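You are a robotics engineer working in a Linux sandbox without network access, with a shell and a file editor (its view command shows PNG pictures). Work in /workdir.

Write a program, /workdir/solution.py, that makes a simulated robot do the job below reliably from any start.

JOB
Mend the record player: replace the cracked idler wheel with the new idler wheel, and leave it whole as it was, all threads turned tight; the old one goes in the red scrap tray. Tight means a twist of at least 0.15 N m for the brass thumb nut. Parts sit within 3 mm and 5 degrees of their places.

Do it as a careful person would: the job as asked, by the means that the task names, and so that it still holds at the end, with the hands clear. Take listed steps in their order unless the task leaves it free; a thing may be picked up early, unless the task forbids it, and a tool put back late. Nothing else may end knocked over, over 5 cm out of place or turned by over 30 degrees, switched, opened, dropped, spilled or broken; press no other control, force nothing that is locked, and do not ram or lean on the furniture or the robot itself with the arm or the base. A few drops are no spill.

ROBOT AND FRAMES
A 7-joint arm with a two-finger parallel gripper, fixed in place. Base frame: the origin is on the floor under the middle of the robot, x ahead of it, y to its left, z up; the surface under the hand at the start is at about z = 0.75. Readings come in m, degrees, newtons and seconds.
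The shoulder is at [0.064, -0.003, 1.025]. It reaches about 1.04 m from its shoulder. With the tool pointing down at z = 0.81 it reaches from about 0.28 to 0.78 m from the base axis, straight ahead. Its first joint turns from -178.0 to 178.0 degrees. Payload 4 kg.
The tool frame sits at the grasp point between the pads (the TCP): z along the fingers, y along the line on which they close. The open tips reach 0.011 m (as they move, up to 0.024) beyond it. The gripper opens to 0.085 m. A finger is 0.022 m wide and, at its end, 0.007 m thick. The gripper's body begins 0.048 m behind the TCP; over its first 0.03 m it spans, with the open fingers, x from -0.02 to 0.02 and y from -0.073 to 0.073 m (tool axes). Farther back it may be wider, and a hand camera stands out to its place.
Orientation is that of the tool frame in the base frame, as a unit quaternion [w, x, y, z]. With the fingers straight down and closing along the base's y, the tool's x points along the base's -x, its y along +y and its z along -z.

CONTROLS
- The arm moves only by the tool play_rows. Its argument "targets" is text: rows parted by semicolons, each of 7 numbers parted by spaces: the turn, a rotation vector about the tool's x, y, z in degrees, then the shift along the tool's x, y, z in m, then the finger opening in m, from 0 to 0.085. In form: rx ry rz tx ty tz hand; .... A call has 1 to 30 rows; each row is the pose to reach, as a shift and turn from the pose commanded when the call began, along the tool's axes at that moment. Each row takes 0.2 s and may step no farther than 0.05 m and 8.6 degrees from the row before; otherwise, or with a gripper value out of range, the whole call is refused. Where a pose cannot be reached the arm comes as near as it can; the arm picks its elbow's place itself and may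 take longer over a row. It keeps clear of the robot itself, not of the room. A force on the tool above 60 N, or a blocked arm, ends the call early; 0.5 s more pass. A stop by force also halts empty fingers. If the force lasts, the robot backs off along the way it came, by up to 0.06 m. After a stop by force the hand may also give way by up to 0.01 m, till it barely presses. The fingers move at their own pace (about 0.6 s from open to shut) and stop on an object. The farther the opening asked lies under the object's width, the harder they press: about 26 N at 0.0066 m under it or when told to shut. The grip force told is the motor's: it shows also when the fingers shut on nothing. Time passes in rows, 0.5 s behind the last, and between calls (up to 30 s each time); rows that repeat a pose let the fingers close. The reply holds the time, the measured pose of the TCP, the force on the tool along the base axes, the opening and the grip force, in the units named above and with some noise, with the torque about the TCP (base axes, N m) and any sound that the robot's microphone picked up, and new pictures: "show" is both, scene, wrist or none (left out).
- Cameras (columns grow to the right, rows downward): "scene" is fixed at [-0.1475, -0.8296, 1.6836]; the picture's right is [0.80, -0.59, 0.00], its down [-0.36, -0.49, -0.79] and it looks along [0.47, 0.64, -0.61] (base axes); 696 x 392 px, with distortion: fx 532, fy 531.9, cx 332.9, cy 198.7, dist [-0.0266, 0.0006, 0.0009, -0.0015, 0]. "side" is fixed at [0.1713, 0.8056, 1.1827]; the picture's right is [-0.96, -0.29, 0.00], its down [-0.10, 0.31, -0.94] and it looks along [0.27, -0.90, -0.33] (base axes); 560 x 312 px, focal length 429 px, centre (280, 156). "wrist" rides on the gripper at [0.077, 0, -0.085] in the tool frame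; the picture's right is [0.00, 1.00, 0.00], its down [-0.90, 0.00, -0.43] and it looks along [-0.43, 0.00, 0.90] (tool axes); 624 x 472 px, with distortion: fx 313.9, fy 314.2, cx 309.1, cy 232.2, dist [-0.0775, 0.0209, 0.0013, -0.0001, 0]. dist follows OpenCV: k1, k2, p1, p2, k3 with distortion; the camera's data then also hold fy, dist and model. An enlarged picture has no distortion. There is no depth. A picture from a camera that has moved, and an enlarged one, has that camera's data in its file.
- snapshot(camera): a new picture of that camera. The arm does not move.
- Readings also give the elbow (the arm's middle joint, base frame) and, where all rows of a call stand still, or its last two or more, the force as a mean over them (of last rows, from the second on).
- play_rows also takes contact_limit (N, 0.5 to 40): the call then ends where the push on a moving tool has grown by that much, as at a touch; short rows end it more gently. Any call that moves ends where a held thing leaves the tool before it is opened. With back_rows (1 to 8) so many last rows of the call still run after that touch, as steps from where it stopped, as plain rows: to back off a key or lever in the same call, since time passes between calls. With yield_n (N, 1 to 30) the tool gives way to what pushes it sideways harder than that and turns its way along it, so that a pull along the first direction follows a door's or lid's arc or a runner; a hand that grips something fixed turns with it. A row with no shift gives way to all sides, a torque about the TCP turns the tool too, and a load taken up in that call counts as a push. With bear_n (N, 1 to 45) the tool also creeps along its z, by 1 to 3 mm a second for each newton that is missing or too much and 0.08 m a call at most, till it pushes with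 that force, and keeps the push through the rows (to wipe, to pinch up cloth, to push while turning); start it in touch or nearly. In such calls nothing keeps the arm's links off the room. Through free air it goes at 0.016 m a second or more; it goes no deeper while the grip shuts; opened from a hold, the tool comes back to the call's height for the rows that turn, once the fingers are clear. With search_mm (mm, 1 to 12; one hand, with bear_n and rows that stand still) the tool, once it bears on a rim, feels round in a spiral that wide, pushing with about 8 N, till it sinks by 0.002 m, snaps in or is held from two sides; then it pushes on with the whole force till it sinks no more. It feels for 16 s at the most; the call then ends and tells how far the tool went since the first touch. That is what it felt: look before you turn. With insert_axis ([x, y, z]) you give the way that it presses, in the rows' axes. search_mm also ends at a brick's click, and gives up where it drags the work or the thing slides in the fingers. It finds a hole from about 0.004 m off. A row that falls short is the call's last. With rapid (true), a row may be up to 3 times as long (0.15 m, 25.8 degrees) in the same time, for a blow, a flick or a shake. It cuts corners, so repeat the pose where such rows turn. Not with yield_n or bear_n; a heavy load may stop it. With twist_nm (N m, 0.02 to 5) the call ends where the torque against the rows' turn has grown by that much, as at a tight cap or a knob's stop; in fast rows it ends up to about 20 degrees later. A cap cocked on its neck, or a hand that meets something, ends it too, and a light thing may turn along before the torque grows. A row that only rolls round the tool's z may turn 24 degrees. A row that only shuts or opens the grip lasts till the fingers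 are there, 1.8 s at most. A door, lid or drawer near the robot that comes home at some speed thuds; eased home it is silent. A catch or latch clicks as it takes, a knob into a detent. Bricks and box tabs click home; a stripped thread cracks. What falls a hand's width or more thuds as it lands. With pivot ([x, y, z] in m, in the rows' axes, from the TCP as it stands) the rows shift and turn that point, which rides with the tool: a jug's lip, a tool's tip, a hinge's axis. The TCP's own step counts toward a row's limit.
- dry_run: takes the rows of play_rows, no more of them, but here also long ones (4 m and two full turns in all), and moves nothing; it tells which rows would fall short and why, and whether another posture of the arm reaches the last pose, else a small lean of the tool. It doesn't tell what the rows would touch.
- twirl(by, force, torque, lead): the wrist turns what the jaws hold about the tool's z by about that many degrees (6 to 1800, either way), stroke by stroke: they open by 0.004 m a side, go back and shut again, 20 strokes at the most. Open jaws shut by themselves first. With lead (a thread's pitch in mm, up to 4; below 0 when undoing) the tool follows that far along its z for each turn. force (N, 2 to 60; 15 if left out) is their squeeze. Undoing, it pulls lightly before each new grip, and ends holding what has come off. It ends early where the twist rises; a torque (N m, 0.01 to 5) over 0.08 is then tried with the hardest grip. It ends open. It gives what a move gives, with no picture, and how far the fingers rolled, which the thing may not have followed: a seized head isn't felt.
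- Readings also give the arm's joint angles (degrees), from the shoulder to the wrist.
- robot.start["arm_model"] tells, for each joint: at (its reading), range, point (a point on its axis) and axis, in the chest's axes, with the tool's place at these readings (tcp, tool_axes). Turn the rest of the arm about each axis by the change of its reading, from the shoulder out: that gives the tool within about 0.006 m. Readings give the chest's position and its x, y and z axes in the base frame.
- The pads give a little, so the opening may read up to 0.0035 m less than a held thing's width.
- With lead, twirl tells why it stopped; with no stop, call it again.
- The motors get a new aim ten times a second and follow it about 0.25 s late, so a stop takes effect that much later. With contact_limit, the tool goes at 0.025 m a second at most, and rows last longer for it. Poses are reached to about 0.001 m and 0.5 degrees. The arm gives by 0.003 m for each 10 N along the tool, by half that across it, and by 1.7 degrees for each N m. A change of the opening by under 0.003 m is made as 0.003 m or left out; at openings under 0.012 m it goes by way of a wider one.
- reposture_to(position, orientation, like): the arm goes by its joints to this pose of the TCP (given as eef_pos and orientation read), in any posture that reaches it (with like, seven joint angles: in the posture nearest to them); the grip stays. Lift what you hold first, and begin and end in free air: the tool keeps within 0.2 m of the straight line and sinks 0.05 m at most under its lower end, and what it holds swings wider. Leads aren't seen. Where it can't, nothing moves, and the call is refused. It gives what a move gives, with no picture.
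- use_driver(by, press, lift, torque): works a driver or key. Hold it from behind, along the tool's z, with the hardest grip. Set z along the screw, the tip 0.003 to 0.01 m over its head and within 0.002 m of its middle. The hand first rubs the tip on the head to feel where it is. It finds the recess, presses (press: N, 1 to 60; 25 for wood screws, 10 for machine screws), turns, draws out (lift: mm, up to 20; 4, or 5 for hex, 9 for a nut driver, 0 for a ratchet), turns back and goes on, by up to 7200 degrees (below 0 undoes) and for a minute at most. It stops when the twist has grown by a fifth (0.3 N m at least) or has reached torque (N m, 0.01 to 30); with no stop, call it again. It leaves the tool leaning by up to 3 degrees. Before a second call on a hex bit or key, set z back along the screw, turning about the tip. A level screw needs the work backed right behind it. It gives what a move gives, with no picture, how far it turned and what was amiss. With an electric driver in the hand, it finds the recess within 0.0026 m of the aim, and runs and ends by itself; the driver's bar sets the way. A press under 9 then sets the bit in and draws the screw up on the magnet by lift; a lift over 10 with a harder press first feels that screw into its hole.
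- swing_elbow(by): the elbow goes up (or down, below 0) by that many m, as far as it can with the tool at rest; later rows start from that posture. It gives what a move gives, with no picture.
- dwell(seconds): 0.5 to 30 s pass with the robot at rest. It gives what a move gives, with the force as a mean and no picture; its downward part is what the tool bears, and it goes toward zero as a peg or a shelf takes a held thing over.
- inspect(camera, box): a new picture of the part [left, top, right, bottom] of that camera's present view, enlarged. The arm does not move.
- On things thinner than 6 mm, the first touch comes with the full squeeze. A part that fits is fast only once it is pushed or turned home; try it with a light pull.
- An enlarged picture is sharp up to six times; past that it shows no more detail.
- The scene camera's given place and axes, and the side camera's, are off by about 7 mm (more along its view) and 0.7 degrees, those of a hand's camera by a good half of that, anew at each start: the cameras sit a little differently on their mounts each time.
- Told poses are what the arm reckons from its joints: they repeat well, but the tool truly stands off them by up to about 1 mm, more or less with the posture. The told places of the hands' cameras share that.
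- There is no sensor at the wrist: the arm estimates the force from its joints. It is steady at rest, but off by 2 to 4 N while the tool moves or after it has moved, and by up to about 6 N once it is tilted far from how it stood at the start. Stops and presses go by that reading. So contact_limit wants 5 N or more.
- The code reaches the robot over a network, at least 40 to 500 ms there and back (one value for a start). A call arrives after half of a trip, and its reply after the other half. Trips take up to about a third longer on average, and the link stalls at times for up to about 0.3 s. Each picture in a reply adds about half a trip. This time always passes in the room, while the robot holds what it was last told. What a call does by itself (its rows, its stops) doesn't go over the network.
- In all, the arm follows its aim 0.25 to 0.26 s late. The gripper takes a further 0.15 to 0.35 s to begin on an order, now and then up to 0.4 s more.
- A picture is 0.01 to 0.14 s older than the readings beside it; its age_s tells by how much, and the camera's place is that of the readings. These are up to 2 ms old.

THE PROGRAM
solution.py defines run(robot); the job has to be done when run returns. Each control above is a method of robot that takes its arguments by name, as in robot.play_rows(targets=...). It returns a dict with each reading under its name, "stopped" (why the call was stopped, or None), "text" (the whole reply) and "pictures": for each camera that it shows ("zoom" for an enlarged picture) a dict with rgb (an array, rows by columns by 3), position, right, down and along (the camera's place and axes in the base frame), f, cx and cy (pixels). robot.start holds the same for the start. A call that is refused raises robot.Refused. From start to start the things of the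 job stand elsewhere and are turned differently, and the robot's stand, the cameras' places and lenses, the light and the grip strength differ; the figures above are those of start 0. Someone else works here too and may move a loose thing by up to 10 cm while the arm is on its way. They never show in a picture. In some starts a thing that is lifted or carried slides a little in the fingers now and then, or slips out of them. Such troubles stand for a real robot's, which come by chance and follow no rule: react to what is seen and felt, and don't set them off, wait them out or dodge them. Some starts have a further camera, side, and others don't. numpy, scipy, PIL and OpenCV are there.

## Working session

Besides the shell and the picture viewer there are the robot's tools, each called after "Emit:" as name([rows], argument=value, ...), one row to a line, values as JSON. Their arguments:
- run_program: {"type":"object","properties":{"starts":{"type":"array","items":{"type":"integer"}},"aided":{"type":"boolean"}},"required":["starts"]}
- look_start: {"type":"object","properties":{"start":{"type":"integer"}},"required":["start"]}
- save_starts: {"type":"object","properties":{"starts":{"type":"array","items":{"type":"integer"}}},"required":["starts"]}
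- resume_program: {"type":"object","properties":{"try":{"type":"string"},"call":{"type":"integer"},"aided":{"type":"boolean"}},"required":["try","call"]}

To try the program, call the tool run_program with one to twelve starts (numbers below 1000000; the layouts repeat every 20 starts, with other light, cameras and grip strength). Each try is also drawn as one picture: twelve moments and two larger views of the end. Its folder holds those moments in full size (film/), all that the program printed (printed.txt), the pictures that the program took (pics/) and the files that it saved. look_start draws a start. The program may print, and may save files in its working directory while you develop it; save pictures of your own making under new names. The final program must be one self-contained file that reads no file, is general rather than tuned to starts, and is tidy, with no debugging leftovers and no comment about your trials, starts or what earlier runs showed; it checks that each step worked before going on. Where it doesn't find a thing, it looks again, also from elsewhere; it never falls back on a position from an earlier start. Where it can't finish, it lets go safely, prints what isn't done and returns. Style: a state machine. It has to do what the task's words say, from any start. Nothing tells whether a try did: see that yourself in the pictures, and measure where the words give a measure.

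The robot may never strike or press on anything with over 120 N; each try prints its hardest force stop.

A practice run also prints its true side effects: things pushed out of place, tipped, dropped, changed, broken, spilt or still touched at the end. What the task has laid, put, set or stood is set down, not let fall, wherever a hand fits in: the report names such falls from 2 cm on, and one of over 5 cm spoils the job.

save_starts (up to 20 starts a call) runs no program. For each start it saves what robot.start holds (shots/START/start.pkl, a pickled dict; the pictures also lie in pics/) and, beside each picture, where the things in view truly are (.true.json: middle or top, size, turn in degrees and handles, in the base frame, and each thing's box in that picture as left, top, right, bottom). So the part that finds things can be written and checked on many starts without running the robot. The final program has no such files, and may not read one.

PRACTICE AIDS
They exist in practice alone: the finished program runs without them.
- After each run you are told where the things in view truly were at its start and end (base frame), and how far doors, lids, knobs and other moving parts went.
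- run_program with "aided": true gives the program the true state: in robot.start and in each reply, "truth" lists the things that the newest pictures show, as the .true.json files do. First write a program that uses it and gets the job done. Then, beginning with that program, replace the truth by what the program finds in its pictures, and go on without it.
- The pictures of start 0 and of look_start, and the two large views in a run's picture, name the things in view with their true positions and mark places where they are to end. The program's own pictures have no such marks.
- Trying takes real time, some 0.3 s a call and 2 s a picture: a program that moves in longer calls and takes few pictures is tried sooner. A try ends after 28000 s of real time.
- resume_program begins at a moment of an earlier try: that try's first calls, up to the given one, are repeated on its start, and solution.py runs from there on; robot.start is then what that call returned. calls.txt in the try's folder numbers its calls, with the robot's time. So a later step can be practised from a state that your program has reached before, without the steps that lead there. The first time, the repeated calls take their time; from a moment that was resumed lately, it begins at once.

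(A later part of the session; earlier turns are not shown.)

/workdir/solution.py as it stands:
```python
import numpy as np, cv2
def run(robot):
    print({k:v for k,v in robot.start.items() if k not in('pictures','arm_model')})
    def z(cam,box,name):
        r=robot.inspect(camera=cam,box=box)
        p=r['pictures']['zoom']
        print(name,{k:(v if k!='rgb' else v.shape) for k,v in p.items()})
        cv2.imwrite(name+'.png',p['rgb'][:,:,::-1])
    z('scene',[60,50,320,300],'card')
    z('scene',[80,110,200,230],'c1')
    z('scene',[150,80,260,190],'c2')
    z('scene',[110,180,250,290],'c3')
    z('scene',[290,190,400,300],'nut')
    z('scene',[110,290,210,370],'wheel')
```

```bash
cd /workdir; cat > lib0.py <<'E'
import numpy as np, cv2, pickle
from scipy.spatial.transform import Rotation as Rot, Slerp
DOWN=np.diag([-1.,1.,-1.])
def rz(d): return Rot.from_euler('z',d,degrees=True).as_matrix()
def wrap(a): return (a+180)%360-180
def tip(g): return 0.011+np.sqrt(0.0575**2-(g/2-0.0055)**2)-0.044
class Arm:
    def __init__(s,robot):
        s.robot=robot; s.note(robot.start); s.grip=min(0.085,robot.start['finger_gap']); s.n=0; s.shots={}
        if robot.start['grip_force']>5: s.grip=0.0
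    def note(s,r):
        s.r=r; s.pos=np.array(r['eef_pos']); w,x,y,z=r['orientation']; s.R=Rot.from_quat([x,y,z,w]).as_matrix()
        s.yaw=np.degrees(np.arctan2(s.R[1,1],s.R[0,1]))-90
        return r
    def show(s,tag):
        r=s.r; print(tag,'t',r['t'],r['eef_pos'],'yaw %.1f'%s.yaw,'F',r['ft_force'],'T',r['wrist_torque'],'gap',r['finger_gap'],r['grip_force'],'q',r['joint angles'],'stop',r['stopped'])
        extra=[l for l in r['text'].split('\n') if l.split(':')[0] not in ('t','eef_pos','orientation','ft_force','wrist_torque','finger_gap','grip_force','joint angles','elbow','chest position','chest axes')]
        if extra: print('    ',extra)
    def az(s,p): return np.degrees(np.arctan2(p[1],p[0]-0.06))
    def yaw_for(s,p,roll): return s.az(p)-180+roll
    def row(s,p,R,g):
        v=np.degrees(Rot.from_matrix(s.R.T@R).as_rotvec()); t=s.R.T@(p-s.pos)
        return ' '.join('%.3f'%a for a in v)+' '+' '.join('%.5f'%a for a in t)+' %.4f'%g
    def go(s,p,yaw=None,g=None,step=0.03,hold=1,**kw):
        p=np.array(p,float); yaw=s.yaw if yaw is None else yaw
        if g is not None: s.grip=g
        for _ in range(4):
            d=wrap(yaw-s.yaw); 
            q7=s.r['joint angles'][6]; e=q7+d-wrap(s.az(p)-s.az(s.pos))
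            if abs(e)>175 and abs(e-360*np.sign(e))<175: d-=360*np.sign(e)
            n=max(1,int(np.ceil(max(np.linalg.norm(p-s.pos)/step,abs(d)/8))))
            m=min(n,20)
            rows=[s.row(s.pos+(p-s.pos)*k/n,rz(s.yaw+d*k/n)@DOWN,s.grip) for k in range(1,m+1)]
            if m==n: rows+=rows[-1:]*hold
            r=s.note(s.robot.play_rows(targets=';'.join(rows),**kw))
            if m==n or r['stopped']: break
        return r
    def hand(s,g):
        s.grip=g
        return s.note(s.robot.play_rows(targets='0 0 0 0 0 0 %.4f'%g))
    def posture(s,p,roll):
        yaw=s.yaw_for(p,roll); x,y,z,w=Rot.from_matrix(rz(yaw)@DOWN).as_quat()
        return s.note(s.robot.reposture_to(position=[float(a) for a in p],orientation=[w,x,y,z],like=[float(s.az(p)),20,0,85,0,75,roll]))
    def snap(s,name,cam='wrist'):
        r=s.note(s.robot.snapshot(camera=cam)); pic=r['pictures'][cam]; s.keep(name,pic,r); return pic
    def keep(s,name,pic,r):
        cv2.imwrite(name+'.png',pic['rgb'][:,:,::-1])
        pickle.dump({'pic':pic,'r':{k:v for k,v in r.items() if k!='pictures'}},open(name+'.pkl','wb'))
    def zoom(s,name,p,half,cam='wrist'):
        if cam=='wrist':
            q=s.R.T@(np.array(p)-s.pos)-[0.077,0,-0.085]
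            x,y,z=q[1],q@[-0.9027,0,-0.4302],q@[-0.4302,0,0.9027]
            u,v,h=309+314*x/z,232+314*y/z,314*half/z; W,H=624,472
        else:
            c=s.robot.start['pictures'][cam]; q=np.array(p)-c['position']; z=q@c['along']
            u,v,h=c['cx']+c['f']*(q@c['right'])/z,c['cy']+c['f']*(q@c['down'])/z,c['f']*half/z; H,W=c['rgb'].shape[:2]
        box=[int(max(0,u-h*W/H)),int(max(0,v-h)),int(min(W,u+h*W/H)),int(min(H,v+h))]
        r=s.note(s.robot.inspect(camera=cam,box=box)); pic=r['pictures']['zoom']; s.keep(name,pic,r); return pic
def T(r,name):
    for t in r.get('truth',[]):
        if t['name']==name and 'centre' in t: return np.array(t['centre'])
E
cat > e1.py <<'E'
def run(robot):
    a=Arm(robot); nut=T(robot.start,'brass thumb nut')
    a.posture([nut[0],nut[1],1.05],90); a.show('post')
    a.snap('top')
    for k,roll in enumerate([90,0,-90]):
        a.go([nut[0],nut[1],0.95],a.yaw_for(nut,roll)); a.show('view')
        a.snap(f'v{k}'); a.zoom(f'z{k}',nut,0.03)
    a.go([nut[0],nut[1],0.95],a.yaw_for(nut,0),g=0.04)
    a.go([nut[0],nut[1],0.894],contact_limit=6); a.show('down')
    a.snap('at'); a.zoom('atz',nut,0.03); a.zoom('ats',nut,0.05,'side')
    a.hand(0.02); a.show('grip')
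    a.zoom('gs',nut,0.05,'side')
    for k in range(3):
        a.note(robot.twirl(by=-720,force=25,lead=-1.0)); a.show('twirl')
        a.zoom(f'tw{k}',nut,0.05,'side')
        if a.r['grip_force']>5: break
E
cat lib0.py e1.py > solution.py
cat > mont.py <<'E'
import sys,cv2,numpy as np
d=sys.argv[1]; cols=int(sys.argv[2]); names=sys.argv[3:]
W=min(624,1872//cols); H=W*472//624
ims=[]
for n in names:
    im=cv2.imread(f'{d}/{n}' + ('' if n.endswith('.png') or n.endswith('.jpg') else '.png'))
    if im is None: im=np.zeros((H,W,3),np.uint8)
    k=min(W/im.shape[1],H/im.shape[0]); im=cv2.resize(im,None,fx=k,fy=k,interpolation=cv2.INTER_AREA)
    c=np.zeros((H,W,3),np.uint8); c[:im.shape[0],:im.shape[1]]=im[:H,:W]
    cv2.putText(c,n[-28:],(4,16),0,0.55,(0,255,0),1); ims.append(c)
while len(ims)%cols: ims.append(np.zeros((H,W,3),np.uint8))
cv2.imwrite('/workdir/v/a.png',np.vstack([np.hstack(ims[i:i+cols]) for i in range(0,len(ims),cols)]))
E
```

```text
(no output)
```

Emit:
run_program(starts=[0], aided=true)

```text
start 0: the program crashed; ended at 3 s after 2 calls; force stops 0; side effects: none; picture: runs/003_start0/film.png
truly, at the start (base frame, m): portable record player middle [0.388, -0.012, 0.815], turned -97.0 degrees; new idler wheel middle [0.59, 0.29, 0.771], turned 180.0 degrees; record platter middle [0.399, 0.032, 0.846], turned -97.0 degrees; brass thumb nut middle [0.399, 0.032, 0.873], turned -97.0 degrees; red scrap tray top [0.582, -0.27, 0.754], turned -109.0 degrees; spares board middle [0.59, 0.29, 0.762], turned -90.0 degrees
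truly, at the end (base frame, m): portable record player middle [0.388, -0.012, 0.815], turned -97.0 degrees; new idler wheel middle [0.59, 0.29, 0.771], turned 180.0 degrees; record platter middle [0.399, 0.032, 0.846], turned -97.0 degrees; brass thumb nut middle [0.399, 0.032, 0.873], turned -97.0 degrees; red scrap tray top [0.582, -0.27, 0.754], turned -109.0 degrees; record player leaflet middle [0.762, 0.042, 0.883], turned -91.0 degrees; spares board middle [0.59, 0.29, 0.762], turned -90.0 degrees
post t 2.8 [0.3989, 0.0316, 1.0501] yaw -84.5 F [-0.8, 1.5, 0.3] T [-0.04, -0.04, 0.04] gap 0.085 0.1 q [5.0, 5.0, -0.1, 100.6, 0.0, 74.3, 90.3] stop None
Traceback (most recent call last):
  File "solution.py", line 65, in run
    a.snap('top')
    ~~~~~~^^^^^^^
  File "solution.py", line 45, in snap
    r=s.note(s.robot.snapshot(camera=cam)); pic=r['pictures'][cam]; s.keep(name,pic,r); return pic
  File "solution.py", line 12, in note
    s.r=r; s.pos=np.array(r['eef_pos']); w,x,y,z=r['orientation']; s.R=Rot.from_quat([x,y,z,w]).as_matrix()
                          ~^^^^^^^^^^^
KeyError: 'eef_pos'
```

```bash
cd /workdir; python3 - <<'E'
s=open('lib0.py').read()
s=s.replace("r=s.note(s.robot.snapshot(camera=cam))","r=s.robot.snapshot(camera=cam)").replace("r=s.note(s.robot.inspect(camera=cam,box=box))","r=s.robot.inspect(camera=cam,box=box)")
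s=s.replace("{'pic':pic,'r':{k:v for k,v in r.items() if k!='pictures'}}","{'pic':pic,'r':{k:v for k,v in s.r.items() if k!='pictures'},'truth':r.get('truth'),'text':r.get('text')}")
open('lib0.py','w').write(s)
E
cat lib0.py e1.py > solution.py
```

```text
(no output)
```

Emit:
run_program(starts=[0], aided=true)

```text
start 0: the program ran to its end; ended at 221 s after 24 calls; force stops 0; side effects: none; picture: runs/004_start0/film.png
truly, at the start (base frame, m): portable record player middle [0.388, -0.012, 0.815], turned -97.0 degrees; new idler wheel middle [0.59, 0.29, 0.771], turned 180.0 degrees; record platter middle [0.399, 0.032, 0.846], turned -97.0 degrees; brass thumb nut middle [0.399, 0.032, 0.873], turned -97.0 degrees; red scrap tray top [0.582, -0.27, 0.754], turned -109.0 degrees; spares board middle [0.59, 0.29, 0.762], turned -90.0 degrees
truly, at the end (base frame, m): portable record player middle [0.388, -0.011, 0.815], turned -97.0 degrees; new idler wheel middle [0.59, 0.29, 0.771], turned 180.0 degrees; record platter middle [0.399, 0.033, 0.846], turned -97.0 degrees; brass thumb nut middle [0.399, 0.033, 0.879], turned -100.0 degrees; red scrap tray top [0.582, -0.27, 0.754], turned -109.0 degrees; spares board middle [0.59, 0.29, 0.762], turned -90.0 degrees; record player leaflet middle [0.762, 0.042, 0.883], turned -91.0 degrees; red scrap tray middle [0.582, -0.27, 0.764], turned -109.0 degrees
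post t 2.8 [0.3987, 0.0318, 1.0505] yaw -84.5 F [-0.9, 1.4, 0.3] T [-0.03, -0.05, 0.0] gap 0.085 0.1 q [7.9, 5.0, 3.3, 100.5, -0.5, 74.5, 90.9] stop None
view t 4.6 [0.3988, 0.0318, 0.9494] yaw -84.7 F [0.0, 0.6, 1.6] T [0.06, 0.05, 0.06] gap 0.085 0.1 q [3.4, 11.2, -2.3, 113.4, 0.8, 55.2, 89.1] stop None
     ["joints allow a turn about the tool's z of: [340.0, -90.0]"]
view t 8.1 [0.3996, 0.0323, 0.9503] yaw -174.7 F [0.5, 0.8, 0.3] T [0.09, -0.06, -0.06] gap 0.085 0.0 q [13.7, 11.1, 9.8, 113.4, -2.1, 55.8, 2.4] stop None
     ["joints allow a turn about the tool's z of: [250.0, -180.0]"]
view t 11.5 [0.3989, 0.0323, 0.9498] yaw -264.4 F [-2.0, 0.9, -1.2] T [-0.08, -0.36, 0.01] gap 0.085 0.0 q [23.7, 11.1, 22.1, 114.2, -5.4, 55.4, -83.3] stop None
     ["joints allow a turn about the tool's z of: [160.0, -270.0]"]
down t 18.0 [0.399, 0.0318, 0.8937] yaw -174.7 F [-1.5, 0.8, 0.7] T [-0.12, -0.26, 0.12] gap 0.0406 0.0 q [13.2, 16.8, 10.0, 119.0, -4.1, 44.9, 4.6] stop None
     ["joints allow a turn about the tool's z of: [260.0, -260.0]"]
grip t 19.8 [0.399, 0.032, 0.894] yaw -174.6 F [-1.4, 0.1, 1.1] T [-0.04, -0.27, 0.27] gap 0.0254 17.3 q [13.4, 16.5, 10.0, 119.3, -3.9, 44.5, 4.4] stop None
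     ['mean force: [-1.39, 0.62, 1.06]', "joints allow a turn about the tool's z of: [260.0, -260.0]"]
twirl t 81.3 [0.3984, 0.0324, 0.8966] yaw 5.0 F [-0.1, 0.7, 0.3] T [0.06, -0.04, 0.04] gap 0.0382 0.1 q [-45.6, 42.2, -80.1, 117.2, 47.8, 64.1, 128.0] stop None
     ['mean force: [-0.11, 0.71, 0.26]', 'fingers rolled: -720.0', 'strokes: 5']
twirl t 151.3 [0.399, 0.0329, 0.8992] yaw 4.9 F [-0.1, 1.6, 0.4] T [-0.14, 0.02, 0.06] gap 0.0382 0.0 q [-44.9, 40.7, -78.8, 116.9, 46.6, 63.6, 128.9] stop None
     ['mean force: [-0.13, 1.63, 0.34]', 'fingers rolled: -720.0', 'strokes: 5']
twirl t 221.3 [0.3982, 0.0329, 0.9023] yaw 5.2 F [1.0, 0.5, 1.8] T [0.07, -0.03, 0.07] gap 0.0382 0.1 q [-44.7, 39.9, -78.7, 116.8, 46.2, 63.8, 129.3] stop None
     ['mean force: [1.0, 0.61, 1.8]', 'fingers rolled: -720.0', 'strokes: 5']
```

```bash
cd /workdir; python3 mont.py runs/004_start0 3 top v1 z1 z0 at atz gs tw0 tw2; cat runs/004_start0/calls.txt
```

```text
1 2.8 s reposture_to
2 2.9 s snapshot
3 4.6 s play_rows
4 4.7 s snapshot
5 4.8 s inspect
6 8.1 s play_rows
7 8.1 s snapshot
8 8.3 s inspect
9 11.5 s play_rows
10 11.6 s snapshot
11 11.8 s inspect
12 15.0 s play_rows
13 18.0 s play_rows
14 18.1 s snapshot
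15 18.2 s inspect
16 18.4 s inspect
17 19.8 s play_rows
18 19.9 s inspect
19 81.3 s twirl
20 81.4 s inspect
21 151.3 s twirl
22 151.4 s inspect
23 221.3 s twirl
24 221.4 s inspect
```

View /workdir/v/a.png

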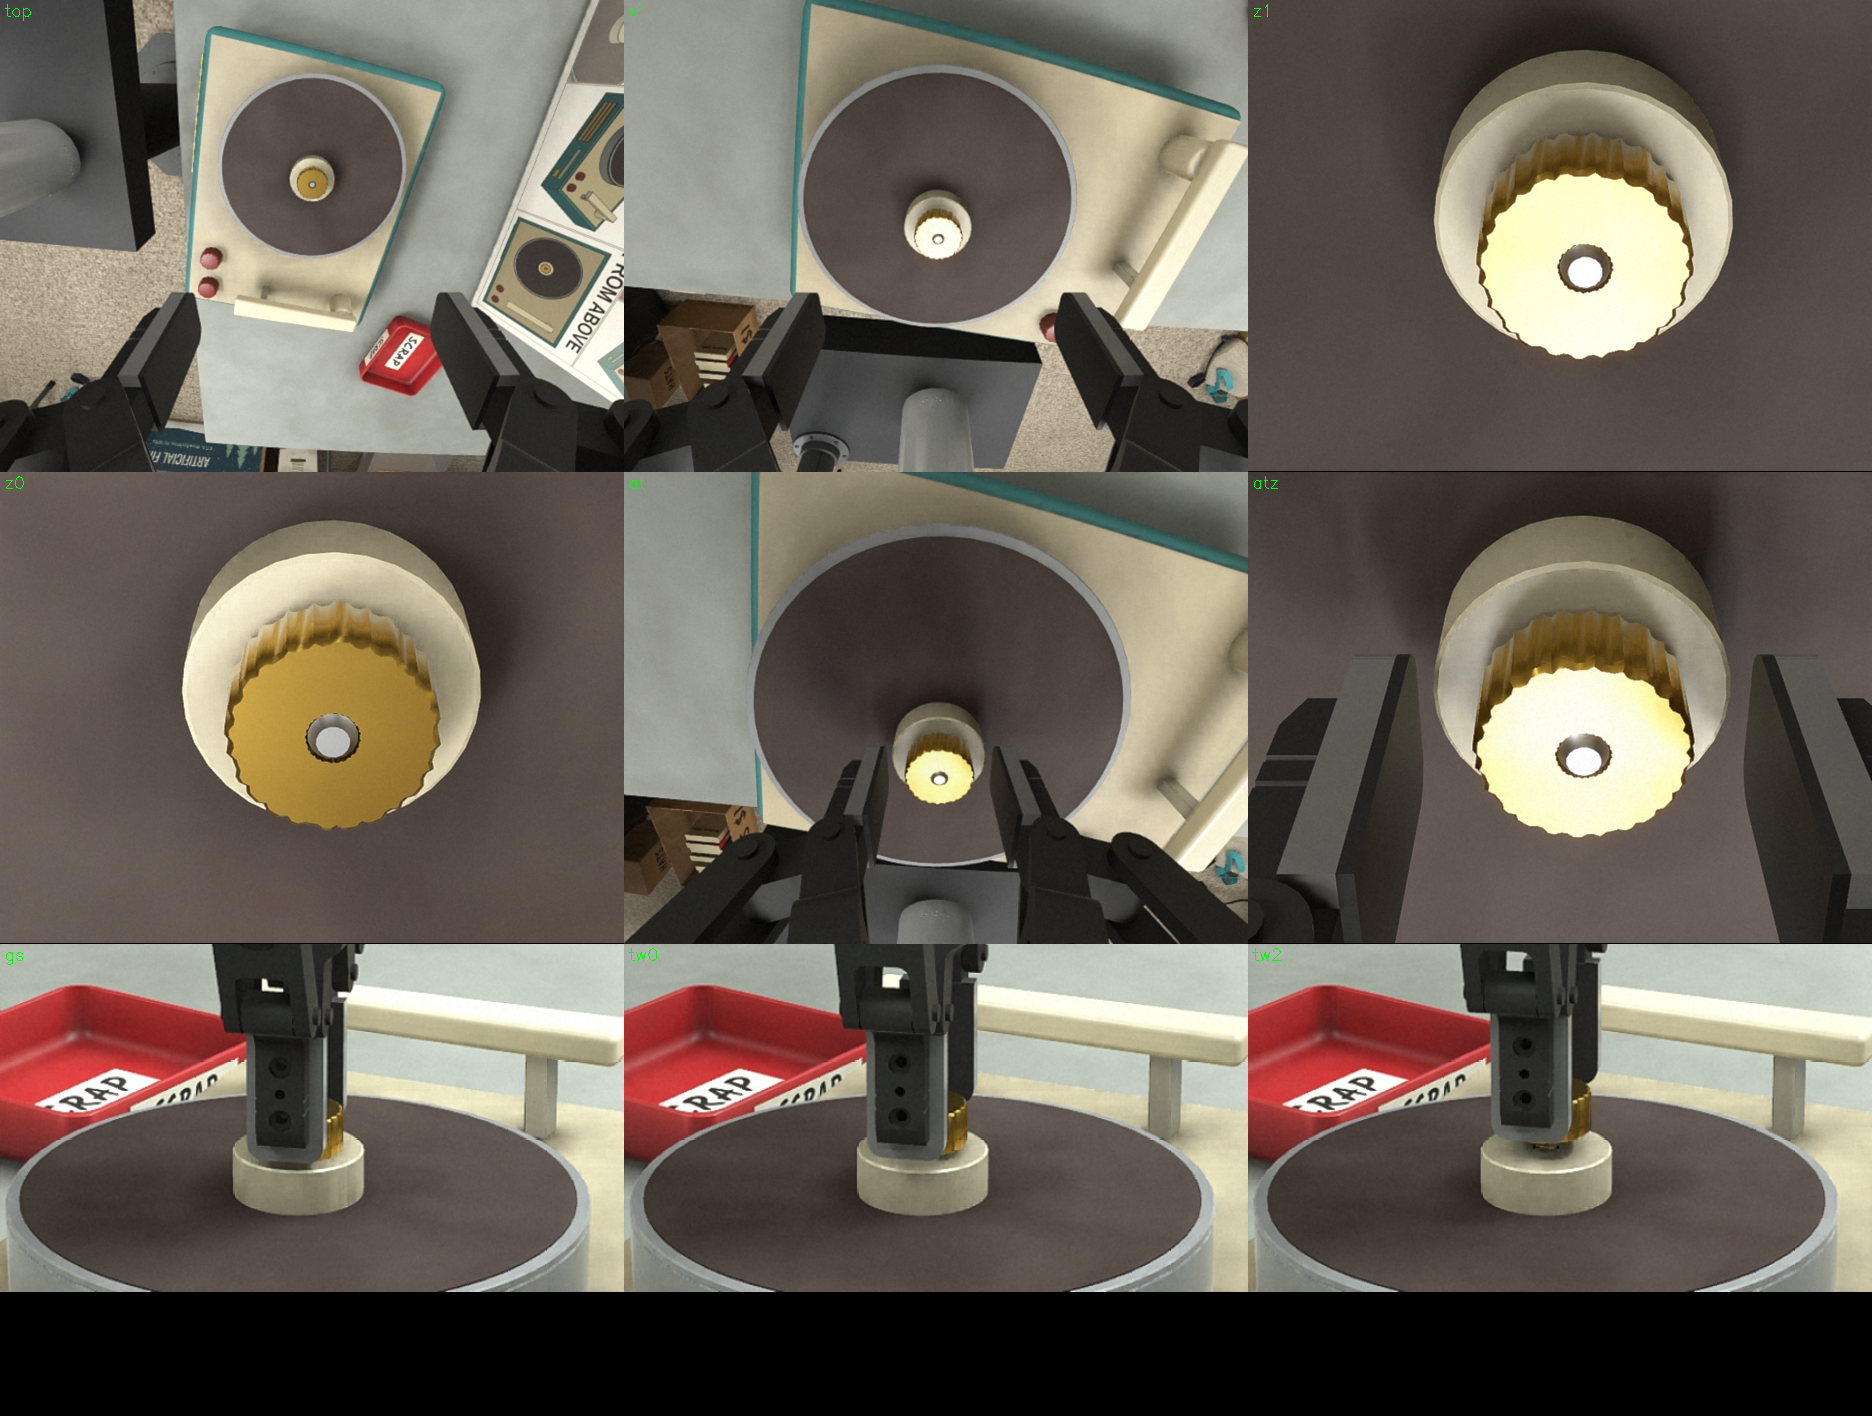

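```bash
cd /workdir; cat > e2.py <<'E'
def run(robot):
    a=Arm(robot); nut=np.array([0.399,0.0325,0.879])
    a.show('start')
    for k in range(3):
        a.note(robot.twirl(by=-1080,force=25,lead=-1.0)); a.show('twirl')
        if a.r['grip_force']>5: break
    a.snap('off'); a.zoom('offz',a.pos-[0,0,0.015],0.03)
    a.grip=0.0
    a.go(a.pos+[0,0,0.03],contact_limit=8); a.show('lift')
    a.zoom('liftz',a.pos-[0,0,0.025],0.04)
    spot=np.array([0.36,0.25,0.95])
    a.posture(spot,-90+0); a.show('spot')
    a.go([spot[0],spot[1],0.80]); a.show('low')
    a.go([spot[0],spot[1],0.76],contact_limit=5); a.show('touch')
    a.hand(0.045); a.show('open')
    a.go([spot[0],spot[1],0.83]); a.snap('nutdown'); a.zoom('nutdownz',[spot[0],spot[1],0.756],0.03)
    a.go([spot[0],spot[1],0.95])
    a.go([nut[0],nut[1],0.95],a.yaw_for(nut,0),g=0.055); a.show('over')
    a.zoom('hub',[nut[0],nut[1],0.87],0.03)
    a.go([nut[0],nut[1],0.878],contact_limit=6); a.show('athub')
    a.hand(0.0); a.show('grip')
    a.zoom('hubg',[nut[0],nut[1],0.87],0.03)
    a.go([nut[0],nut[1],0.90],contact_limit=15); a.show('lift')
    a.zoom('pl0',[nut[0],nut[1],0.86],0.08,'side')
    a.go([nut[0],nut[1],0.96],contact_limit=15); a.show('lift')
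    a.zoom('pl1',[nut[0],nut[1],0.87],0.08,'side')
    a.snap('pl2')
E
cat lib0.py e2.py > solution.py
```

```text
(no output)
```

Emit:
resume_program(try="004_start0", call=23, aided=true)

```text
start 0: the program crashed; ended at 276 s after 19 calls; force stops 0; side effects: ph platter is still touched; picture: runs/005_start0/film.png
truly, at the start (base frame, m): portable record player middle [0.388, -0.012, 0.815], turned -97.0 degrees; new idler wheel middle [0.59, 0.29, 0.771], turned 180.0 degrees; record platter middle [0.399, 0.032, 0.846], turned -97.0 degrees; brass thumb nut middle [0.399, 0.032, 0.873], turned -97.0 degrees; red scrap tray top [0.582, -0.27, 0.754], turned -109.0 degrees; spares board middle [0.59, 0.29, 0.762], turned -90.0 degrees
truly, at the end (base frame, m): portable record player middle [0.388, -0.011, 0.815], turned -97.0 degrees; new idler wheel middle [0.59, 0.29, 0.771], turned 180.0 degrees; record platter middle [0.399, 0.033, 0.867], turned -97.0 degrees; brass thumb nut middle [0.36, 0.25, 0.756], turned -155.0 degrees; cracked idler wheel middle [0.352, 0.003, 0.83], turned -97.0 degrees; red scrap tray top [0.582, -0.27, 0.754], turned -109.0 degrees; spares board middle [0.59, 0.29, 0.762], turned -90.0 degrees; record player leaflet middle [0.762, 0.042, 0.883], turned -91.0 degrees; red scrap tray middle [0.582, -0.27, 0.764], turned -109.0 degrees
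-230.2 F [-1.1, -0.5, 0.8] T [0.21, -0.17, 0.13] gap 0.0254 25.9 q [33.3, 33.3, -8.8, 115.9, 9.3, 31.4, -98.8] stop None
     ["joints allow a turn about the tool's z of: [150.0, -330.0]"]
touch t 262.2 [0.3599, 0.2494, 0.7799] yaw -230.2 F [-1.0, -0.9, 3.1] T [0.15, -0.12, 0.02] gap 0.0254 25.5 q [34.0, 35.9, -7.8, 116.6, 9.7, 28.1, -99.0] stop stopped in row 2: the force on the tool changed by as much as was asked; the commanded pose now lies on the row's line, as far along as the tool got
     ["joints allow a turn about the tool's z of: [150.0, -330.0]", "stopped in row 2: the force on the tool changed by as much as was asked; the commanded pose now lies on the row's line, as far along as the tool got"]
open t 263.4 [0.36, 0.2494, 0.7799] yaw -230.2 F [-0.8, -0.7, 2.8] T [0.17, -0.13, 0.03] gap 0.0452 0.1 q [34.0, 35.9, -7.8, 116.6, 9.7, 28.1, -99.0] stop None
     ['mean force: [-0.8, -0.69, 2.79]', "joints allow a turn about the tool's z of: [150.0, -330.0]"]
over t 268.9 [0.3991, 0.032, 0.9497] yaw -174.7 F [-1.0, 3.0, 0.8] T [-0.33, -0.1, 0.04] gap 0.0554 0.0 q [-11.2, 12.4, -19.2, 112.7, 4.5, 55.7, -4.8] stop None
     ["joints allow a turn about the tool's z of: [180.0, -250.0]"]
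athub t 272.8 [0.3988, 0.0328, 0.8784] yaw -174.6 F [0.0, 0.5, 2.8] T [0.06, -0.07, 0.12] gap 0.0554 0.1 q [-7.9, 19.6, -17.2, 119.7, 9.2, 41.9, -9.9] stop None
     ["joints allow a turn about the tool's z of: [260.0, -260.0]"]
grip t 274.4 [0.3989, 0.0325, 0.8786] yaw -174.7 F [0.3, 0.4, 1.9] T [0.11, -0.02, 0.09] gap 0.0371 26.0 q [-7.9, 19.6, -17.1, 119.7, 9.2, 41.9, -9.9] stop None
     ['mean force: [0.24, 0.33, 2.28]', "joints allow a turn about the tool's z of: [260.0, -260.0]"]
lift t 276.2 [0.3985, 0.0325, 0.8998] yaw -174.7 F [-1.2, 0.6, -2.2] T [-0.27, -0.23, 0.15] gap 0.0367 25.4 q [-9.0, 17.0, -17.9, 118.1, 7.5, 45.7, -8.0] stop None
     ["joints allow a turn about the tool's z of: [260.0, -260.0]"]
Traceback (most recent call last):
  File "solution.py", line 85, in run
    a.zoom('pl0',[nut[0],nut[1],0.86],0.08,'side')
    ~~~~~~^^^^^^^^^^^^^^^^^^^^^^^^^^^^^^^^^^^^^^^^
  File "solution.py", line 55, in zoom
    c=s.robot.start['pictures'][cam]; q=np.array(p)-c['position']; z=q@c['along']
      ~~~~~~~~~~~~~~~~~~~~~~~~~^^^^^
KeyError: 'side'
```

```bash
cd /workdir; grep -v "^     \[\"joints" runs/005_start0/printed.txt | head -12 | cut -c1-330; cat runs/005_start0/calls.txt | tail -22 | tr '\n' ';'; python3 mont.py runs/005_start0 3 offz liftz nutdown nutdownz hub hubg
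```

```text
start t 221.3 [0.3983, 0.0329, 0.9025] yaw 5.2 F [1.0, 0.5, 1.8] T [0.07, -0.03, 0.07] gap 0.0382 0.0 q [-44.7, 39.9, -78.7, 116.8, 46.2, 63.8, 129.3] stop None
     ['mean force: [1.0, 0.61, 1.8]', 'fingers rolled: -720.0', 'strokes: 5']
twirl t 242.1 [0.3988, 0.0336, 0.9083] yaw 64.9 F [-1.3, -0.5, 0.1] T [0.08, -0.19, 0.01] gap 0.0254 25.8 q [-44.6, 58.9, -98.9, 116.6, 59.3, 84.5, 172.1] stop it has come off its thread and is still held
     ['fingers rolled: -240.0', 'strokes: 2', 'stopped: it has come off its thread and is still held']
lift t 244.4 [0.3987, 0.0334, 0.9386] yaw 64.9 F [-2.1, 1.4, -2.4] T [-0.18, -0.3, -0.07] gap 0.0254 25.2 q [-45.3, 60.0, -104.8, 113.1, 56.9, 90.5, 172.9] stop None
spot t 258.7 [0.3603, 0.2499, 0.9499] yaw -230.2 F [-1.3, -1.8, 0.1] T [0.29, -0.37, 0.1] gap 0.0254 25.9 q [29.4, 17.9, -13.2, 104.6, 4.8, 58.0, -94.7] stop None
low t 260.5 [0.3597, 0.2501, 0.7999] yaw -230.2 F [-1.1, -0.5, 0.8] T [0.21, -0.17, 0.13] gap 0.0254 25.9 q [33.3, 33.3, -8.8, 115.9, 9.3, 31.4, -98.8] stop None
touch t 262.2 [0.3599, 0.2494, 0.7799] yaw -230.2 F [-1.0, -0.9, 3.1] T [0.15, -0.12, 0.02] gap 0.0254 25.5 q [34.0, 35.9, -7.8, 116.6, 9.7, 28.1, -99.0] stop stopped in row 2: the force on the tool changed by as much as was asked; the commanded pose now lies on the row's line, as far along as the tool got
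open t 263.4 [0.36, 0.2494, 0.7799] yaw -230.2 F [-0.8, -0.7, 2.8] T [0.17, -0.13, 0.03] gap 0.0452 0.1 q [34.0, 35.9, -7.8, 116.6, 9.7, 28.1, -99.0] stop None
     ['mean force: [-0.8, -0.69, 2.79]', "joints allow a turn about the tool's z of: [150.0, -330.0]"]
over t 268.9 [0.3991, 0.032, 0.9497] yaw -174.7 F [-1.0, 3.0, 0.8] T [-0.33, -0.1, 0.04] gap 0.0554 0.0 q [-11.2, 12.4, -19.2, 112.7, 4.5, 55.7, -4.8] stop None
athub t 272.8 [0.3988, 0.0328, 0.8784] yaw -174.6 F [0.0, 0.5, 2.8] T [0.06, -0.07, 0.12] gap 0.0554 0.1 q [-7.9, 19.6, -17.2, 119.7, 9.2, 41.9, -9.9] stop None
21 151.3 s twirl;22 151.4 s inspect;23 221.3 s twirl;24 242.1 s twirl;25 242.2 s snapshot;26 242.3 s inspect;27 244.4 s play_rows;28 244.5 s inspect;29 258.7 s reposture_to;30 260.5 s play_rows;31 262.2 s play_rows;32 263.4 s play_rows;33 264.6 s play_rows;34 264.7 s snapshot;35 264.8 s inspect;36 266.5 s play_rows;37 268.9 s play_rows;38 269.0 s inspect;39 272.8 s play_rows;40 274.4 s play_rows;41 274.5 s inspect;42 276.2 s play_rows;
```

View /workdir/v/a.png

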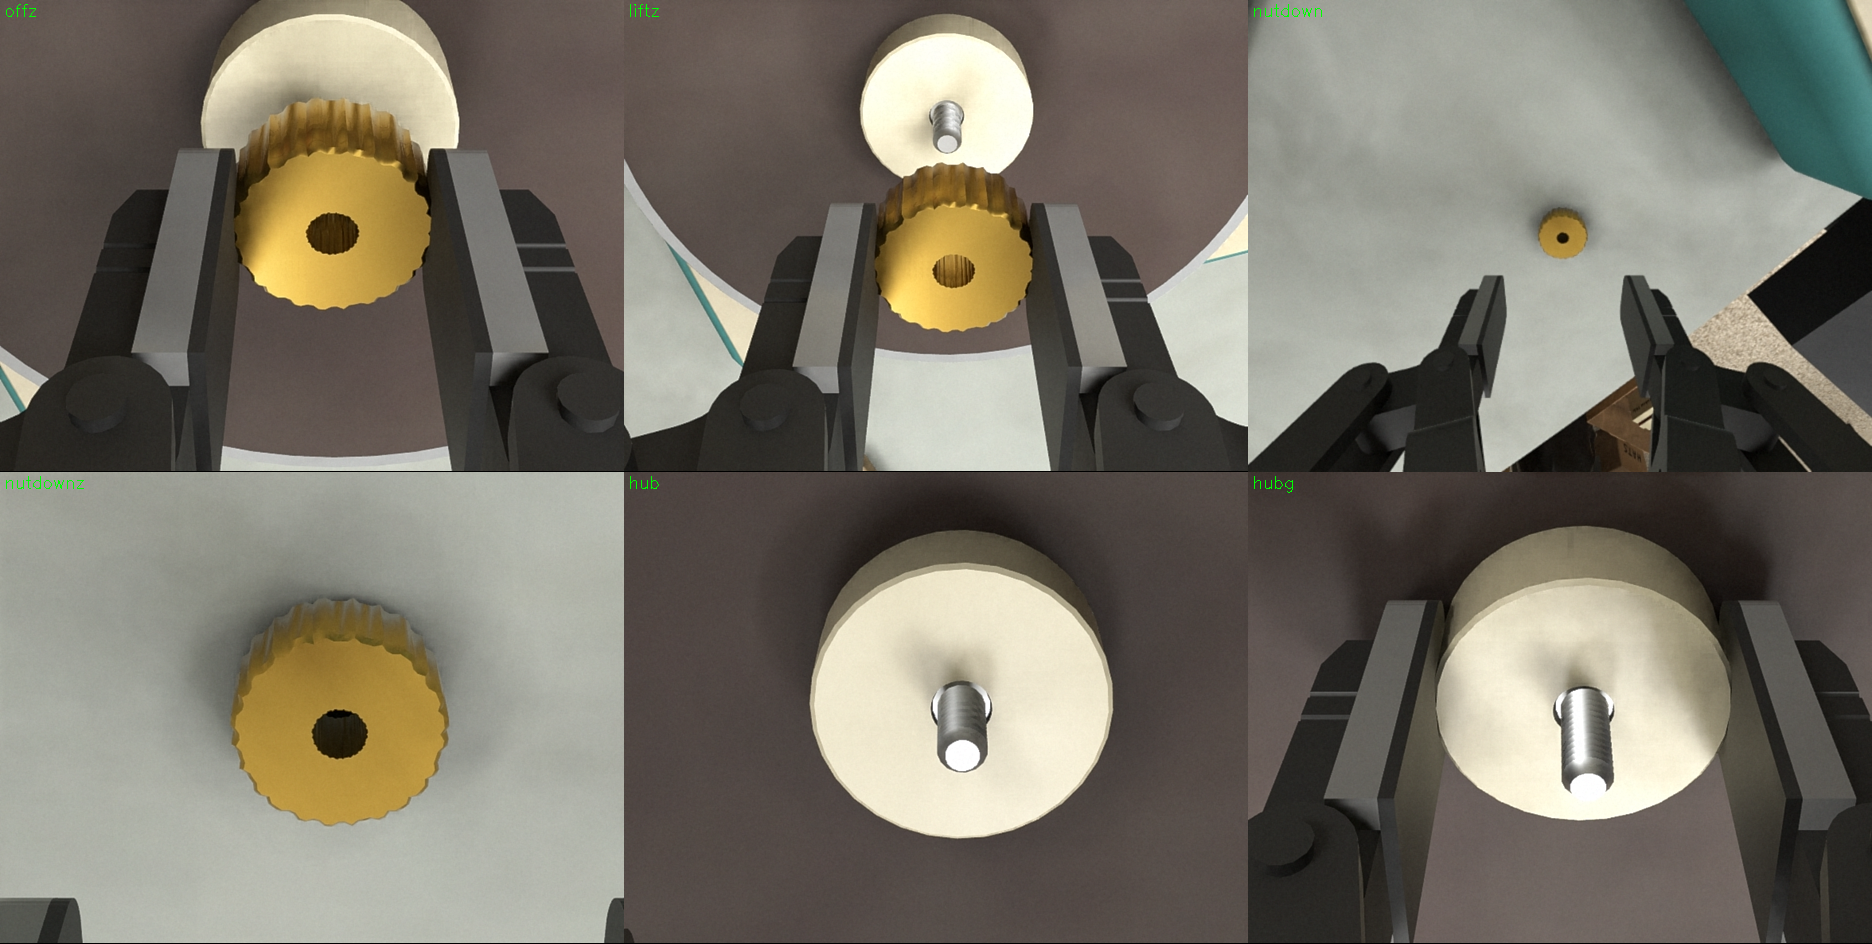

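```bash
cd /workdir; python3 - <<'E'
s=open('lib0.py').read()
s=s.replace("c=s.robot.start['pictures'][cam];","c=s.shots.get(cam) or s.shots.setdefault(cam,s.robot.snapshot(camera=cam)['pictures'][cam]);")
s=s.replace("'elbow','chest position','chest axes')]","'elbow','chest position','chest axes','mean force') and not l.startswith(('joints allow','stopped'))]")
s=s.replace("'stop',r['stopped'])","'stop',str(r['stopped'])[:60])")
open('lib0.py','w').write(s)
E
cat > e3.py <<'E'
def run(robot):
    a=Arm(robot); nut=np.array([0.399,0.0325,0.879])
    a.show('start')
    a.zoom('pl0',[nut[0],nut[1],0.85],0.07,'side')
    a.go([nut[0],nut[1],0.96],contact_limit=15); a.show('lift')
    a.zoom('pl1',[nut[0],nut[1],0.87],0.08,'side')
    a.snap('pl2')
    spot=np.array([0.40,0.40,0.96])
    a.go(spot,a.yaw_for(spot,0)); a.show('spot')
    a.go([spot[0],spot[1],0.82]); a.show('low')
    a.go([spot[0],spot[1],0.76],contact_limit=6); a.show('touch')
    a.hand(0.06); a.show('open')
    a.go([spot[0],spot[1],0.88]); a.snap('pldown')
    a.go([spot[0],spot[1],0.96])
    w=np.array([0.352,0.003,0.83])
    a.go([w[0],w[1],0.96],a.yaw_for(w,0),g=0.085); a.show('over'); a.snap('in0')
    for k,roll in enumerate([-90,0,90]):
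        a.go([w[0],w[1],0.92],a.yaw_for(w,roll)); a.snap(f'in{k+1}'); a.zoom(f'inz{k+1}',w,0.04)
    a.zoom('ins',w,0.045,'side'); a.zoom('insc',w,0.06,'scene')
    print(a.r['truth'] if 'truth' in a.r else '')
    print(robot.snapshot(camera='wrist')['truth'])
E
cat lib0.py e3.py > solution.py
```

```text
(no output)
```

Emit:
resume_program(try="005_start0", call=42, aided=true)

```text
start 0: the program ran to its end; ended at 306 s after 27 calls; force stops 0; side effects: none; picture: runs/006_start0/film.png
truly, at the start (base frame, m): portable record player middle [0.388, -0.012, 0.815], turned -97.0 degrees; new idler wheel middle [0.59, 0.29, 0.771], turned 180.0 degrees; record platter middle [0.399, 0.032, 0.846], turned -97.0 degrees; brass thumb nut middle [0.399, 0.032, 0.873], turned -97.0 degrees; red scrap tray top [0.582, -0.27, 0.754], turned -109.0 degrees; spares board middle [0.59, 0.29, 0.762], turned -90.0 degrees
truly, at the end (base frame, m): portable record player middle [0.388, -0.011, 0.815], turned -97.0 degrees; new idler wheel middle [0.59, 0.29, 0.771], turned 180.0 degrees; record platter middle [0.4, 0.4, 0.771], turned -53.0 degrees; white keeper cap middle [0.352, 0.003, 0.841], turned -97.0 degrees; brass thumb nut middle [0.36, 0.25, 0.756], turned -155.0 degrees; cracked idler wheel middle [0.352, 0.003, 0.83], turned -97.0 degrees; red scrap tray top [0.582, -0.27, 0.754], turned -109.0 degrees; red scrap tray middle [0.582, -0.27, 0.764], turned -109.0 degrees; spares board middle [0.59, 0.29, 0.762], turned -90.0 degrees; record player leaflet middle [0.762, 0.042, 0.883], turned -91.0 degrees
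, 'centre': [0.4, 0.4, 0.771], 'size': [0.17, 0.17, 0.042], 'yaw': -53.0, 'tilt': 0, 'foot_top_z': [0.75, 0.792]}, {'name': 'white keeper cap', 'centre': [0.352, 0.003, 0.841], 'size': [0.016, 0.016, 0.012], 'yaw': -97.0, 'tilt': 0, 'foot_top_z': [0.835, 0.848]}, {'name': 'brass thumb nut', 'centre': [0.36, 0.25, 0.756], 'size': [0.026, 0.026, 0.012], 'yaw': -155.0, 'tilt': 0, 'foot_top_z': [0.75, 0.762]}, {'name': 'cracked idler wheel', 'centre': [0.352, 0.003, 0.83], 'size': [0.05, 0.05, 0.009], 'yaw': -97.0, 'tilt': 0, 'foot_top_z': [0.826, 0.835]}, {'name': 'red scrap tray', 'top': [0.582, -0.27, 0.754], 'size': [0.12, 0.1], 'yaw': -109.0}, {'name': 'red scrap tray', 'centre': [0.582, -0.27, 0.764], 'size': [0.13, 0.11, 0.028], 'yaw': -109.0, 'tilt': 0, 'foot_top_z': [0.75, 0.778]}, {'name': 'spares board', 'centre': [0.59, 0.29, 0.762], 'size': [0.11, 0.11, 0.024], 'yaw': -90.0, 'tilt': 0, 'foot_top_z': [0.75, 0.774]}, {'name': 'record player leaflet', 'centre': [0.762, 0.042, 0.883], 'size': [0.42, 0.193, 0.265], 'yaw': -91.0, 'tilt': 0, 'foot_top_z': [0.75, 1.015]}]
[{'name': 'portable record player', 'centre': [0.388, -0.011, 0.815], 'size': [0.3, 0.23, 0.13], 'yaw': -97.0, 'tilt': 0, 'foot_top_z': [0.75, 0.88]}, {'name': 'new idler wheel', 'centre': [0.59, 0.29, 0.771], 'size': [0.05, 0.05, 0.009], 'yaw': 180.0, 'tilt': 0, 'foot_top_z': [0.767, 0.776]}, {'name': 'record platter', 'centre': [0.4, 0.4, 0.771], 'size': [0.17, 0.17, 0.042], 'yaw': -53.0, 'tilt': 0, 'foot_top_z': [0.75, 0.792]}, {'name': 'white keeper cap', 'centre': [0.352, 0.003, 0.841], 'size': [0.016, 0.016, 0.012], 'yaw': -97.0, 'tilt': 0, 'foot_top_z': [0.835, 0.848]}, {'name': 'brass thumb nut', 'centre': [0.36, 0.25, 0.756], 'size': [0.026, 0.026, 0.012], 'yaw': -155.0, 'tilt': 0, 'foot_top_z':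 [0.75, 0.762]}, {'name': 'cracked idler wheel', 'centre': [0.352, 0.003, 0.83], 'size': [0.05, 0.05, 0.009], 'yaw': -97.0, 'tilt': 0, 'foot_top_z': [0.826, 0.835]}, {'name': 'red scrap tray', 'top': [0.582, -0.27, 0.754], 'size': [0.12, 0.1], 'yaw': -109.0}, {'name': 'red scrap tray', 'centre': [0.582, -0.27, 0.764], 'size': [0.13, 0.11, 0.028], 'yaw': -109.0, 'tilt': 0, 'foot_top_z': [0.75, 0.778]}, {'name': 'spares board', 'centre': [0.59, 0.29, 0.762], 'size': [0.11, 0.11, 0.024], 'yaw': -90.0, 'tilt': 0, 'foot_top_z': [0.75, 0.774]}, {'name': 'record player leaflet', 'centre': [0.762, 0.042, 0.883], 'size': [0.42, 0.193, 0.265], 'yaw': -91.0, 'tilt': 0, 'foot_top_z': [0.75, 1.015]}]
```

```bash
cd /workdir; python3 mont.py runs/006_start0 3 pl0 pl1 pldown in0 inz1 inz2 inz3 ins insc; grep -v "^\[" runs/006_start0/printed.txt | cut -c1-250
```

```text
start t 276.2 [0.3986, 0.0325, 0.8999] yaw -174.7 F [-1.2, 0.6, -2.2] T [-0.27, -0.23, 0.15] gap 0.0367 26.1 q [-9.0, 17.0, -17.9, 118.1, 7.5, 45.7, -8.0] stop None
lift t 279.7 [0.3994, 0.0328, 0.96] yaw -174.7 F [0.4, 2.7, -3.9] T [-0.27, -0.13, -0.06] gap 0.0367 26.1 q [-11.0, 11.4, -18.7, 111.6, 3.8, 57.6, -4.1] stop None
spot t 283.4 [0.3991, 0.3991, 0.9595] yaw -130.2 F [0.3, 0.5, -1.2] T [-0.01, -0.09, 0.08] gap 0.0367 25.8 q [31.7, 36.9, -32.1, 76.4, 19.6, 72.2, -14.7] stop None
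low t 285.1 [0.4006, 0.4004, 0.8198] yaw -130.2 F [-1.0, 1.5, -1.3] T [-0.12, -0.32, 0.17] gap 0.0367 25.7 q [33.2, 46.6, -28.3, 86.9, 25.6, 53.0, -19.7] stop None
touch t 286.8 [0.4001, 0.4001, 0.8033] yaw -130.2 F [-1.7, 2.5, -1.2] T [-0.25, -0.29, 0.05] gap 0.0367 25.7 q [33.7, 47.9, -27.4, 87.6, 26.2, 50.9, -20.3] stop stopped in row 1: the force on the tool changed by as much a
open t 288.0 [0.4003, 0.4003, 0.8035] yaw -130.2 F [-1.5, 2.7, 1.1] T [-0.28, -0.3, 0.04] gap 0.0608 0.1 q [33.7, 47.9, -27.4, 87.6, 26.2, 50.9, -20.3] stop None
over t 294.5 [0.3515, 0.0022, 0.9601] yaw -179.7 F [0.5, 1.7, 0.6] T [-0.18, -0.1, 0.07] gap 0.085 0.1 q [-13.5, 4.8, -14.7, 119.1, 1.6, 56.4, -1.7] stop None
```

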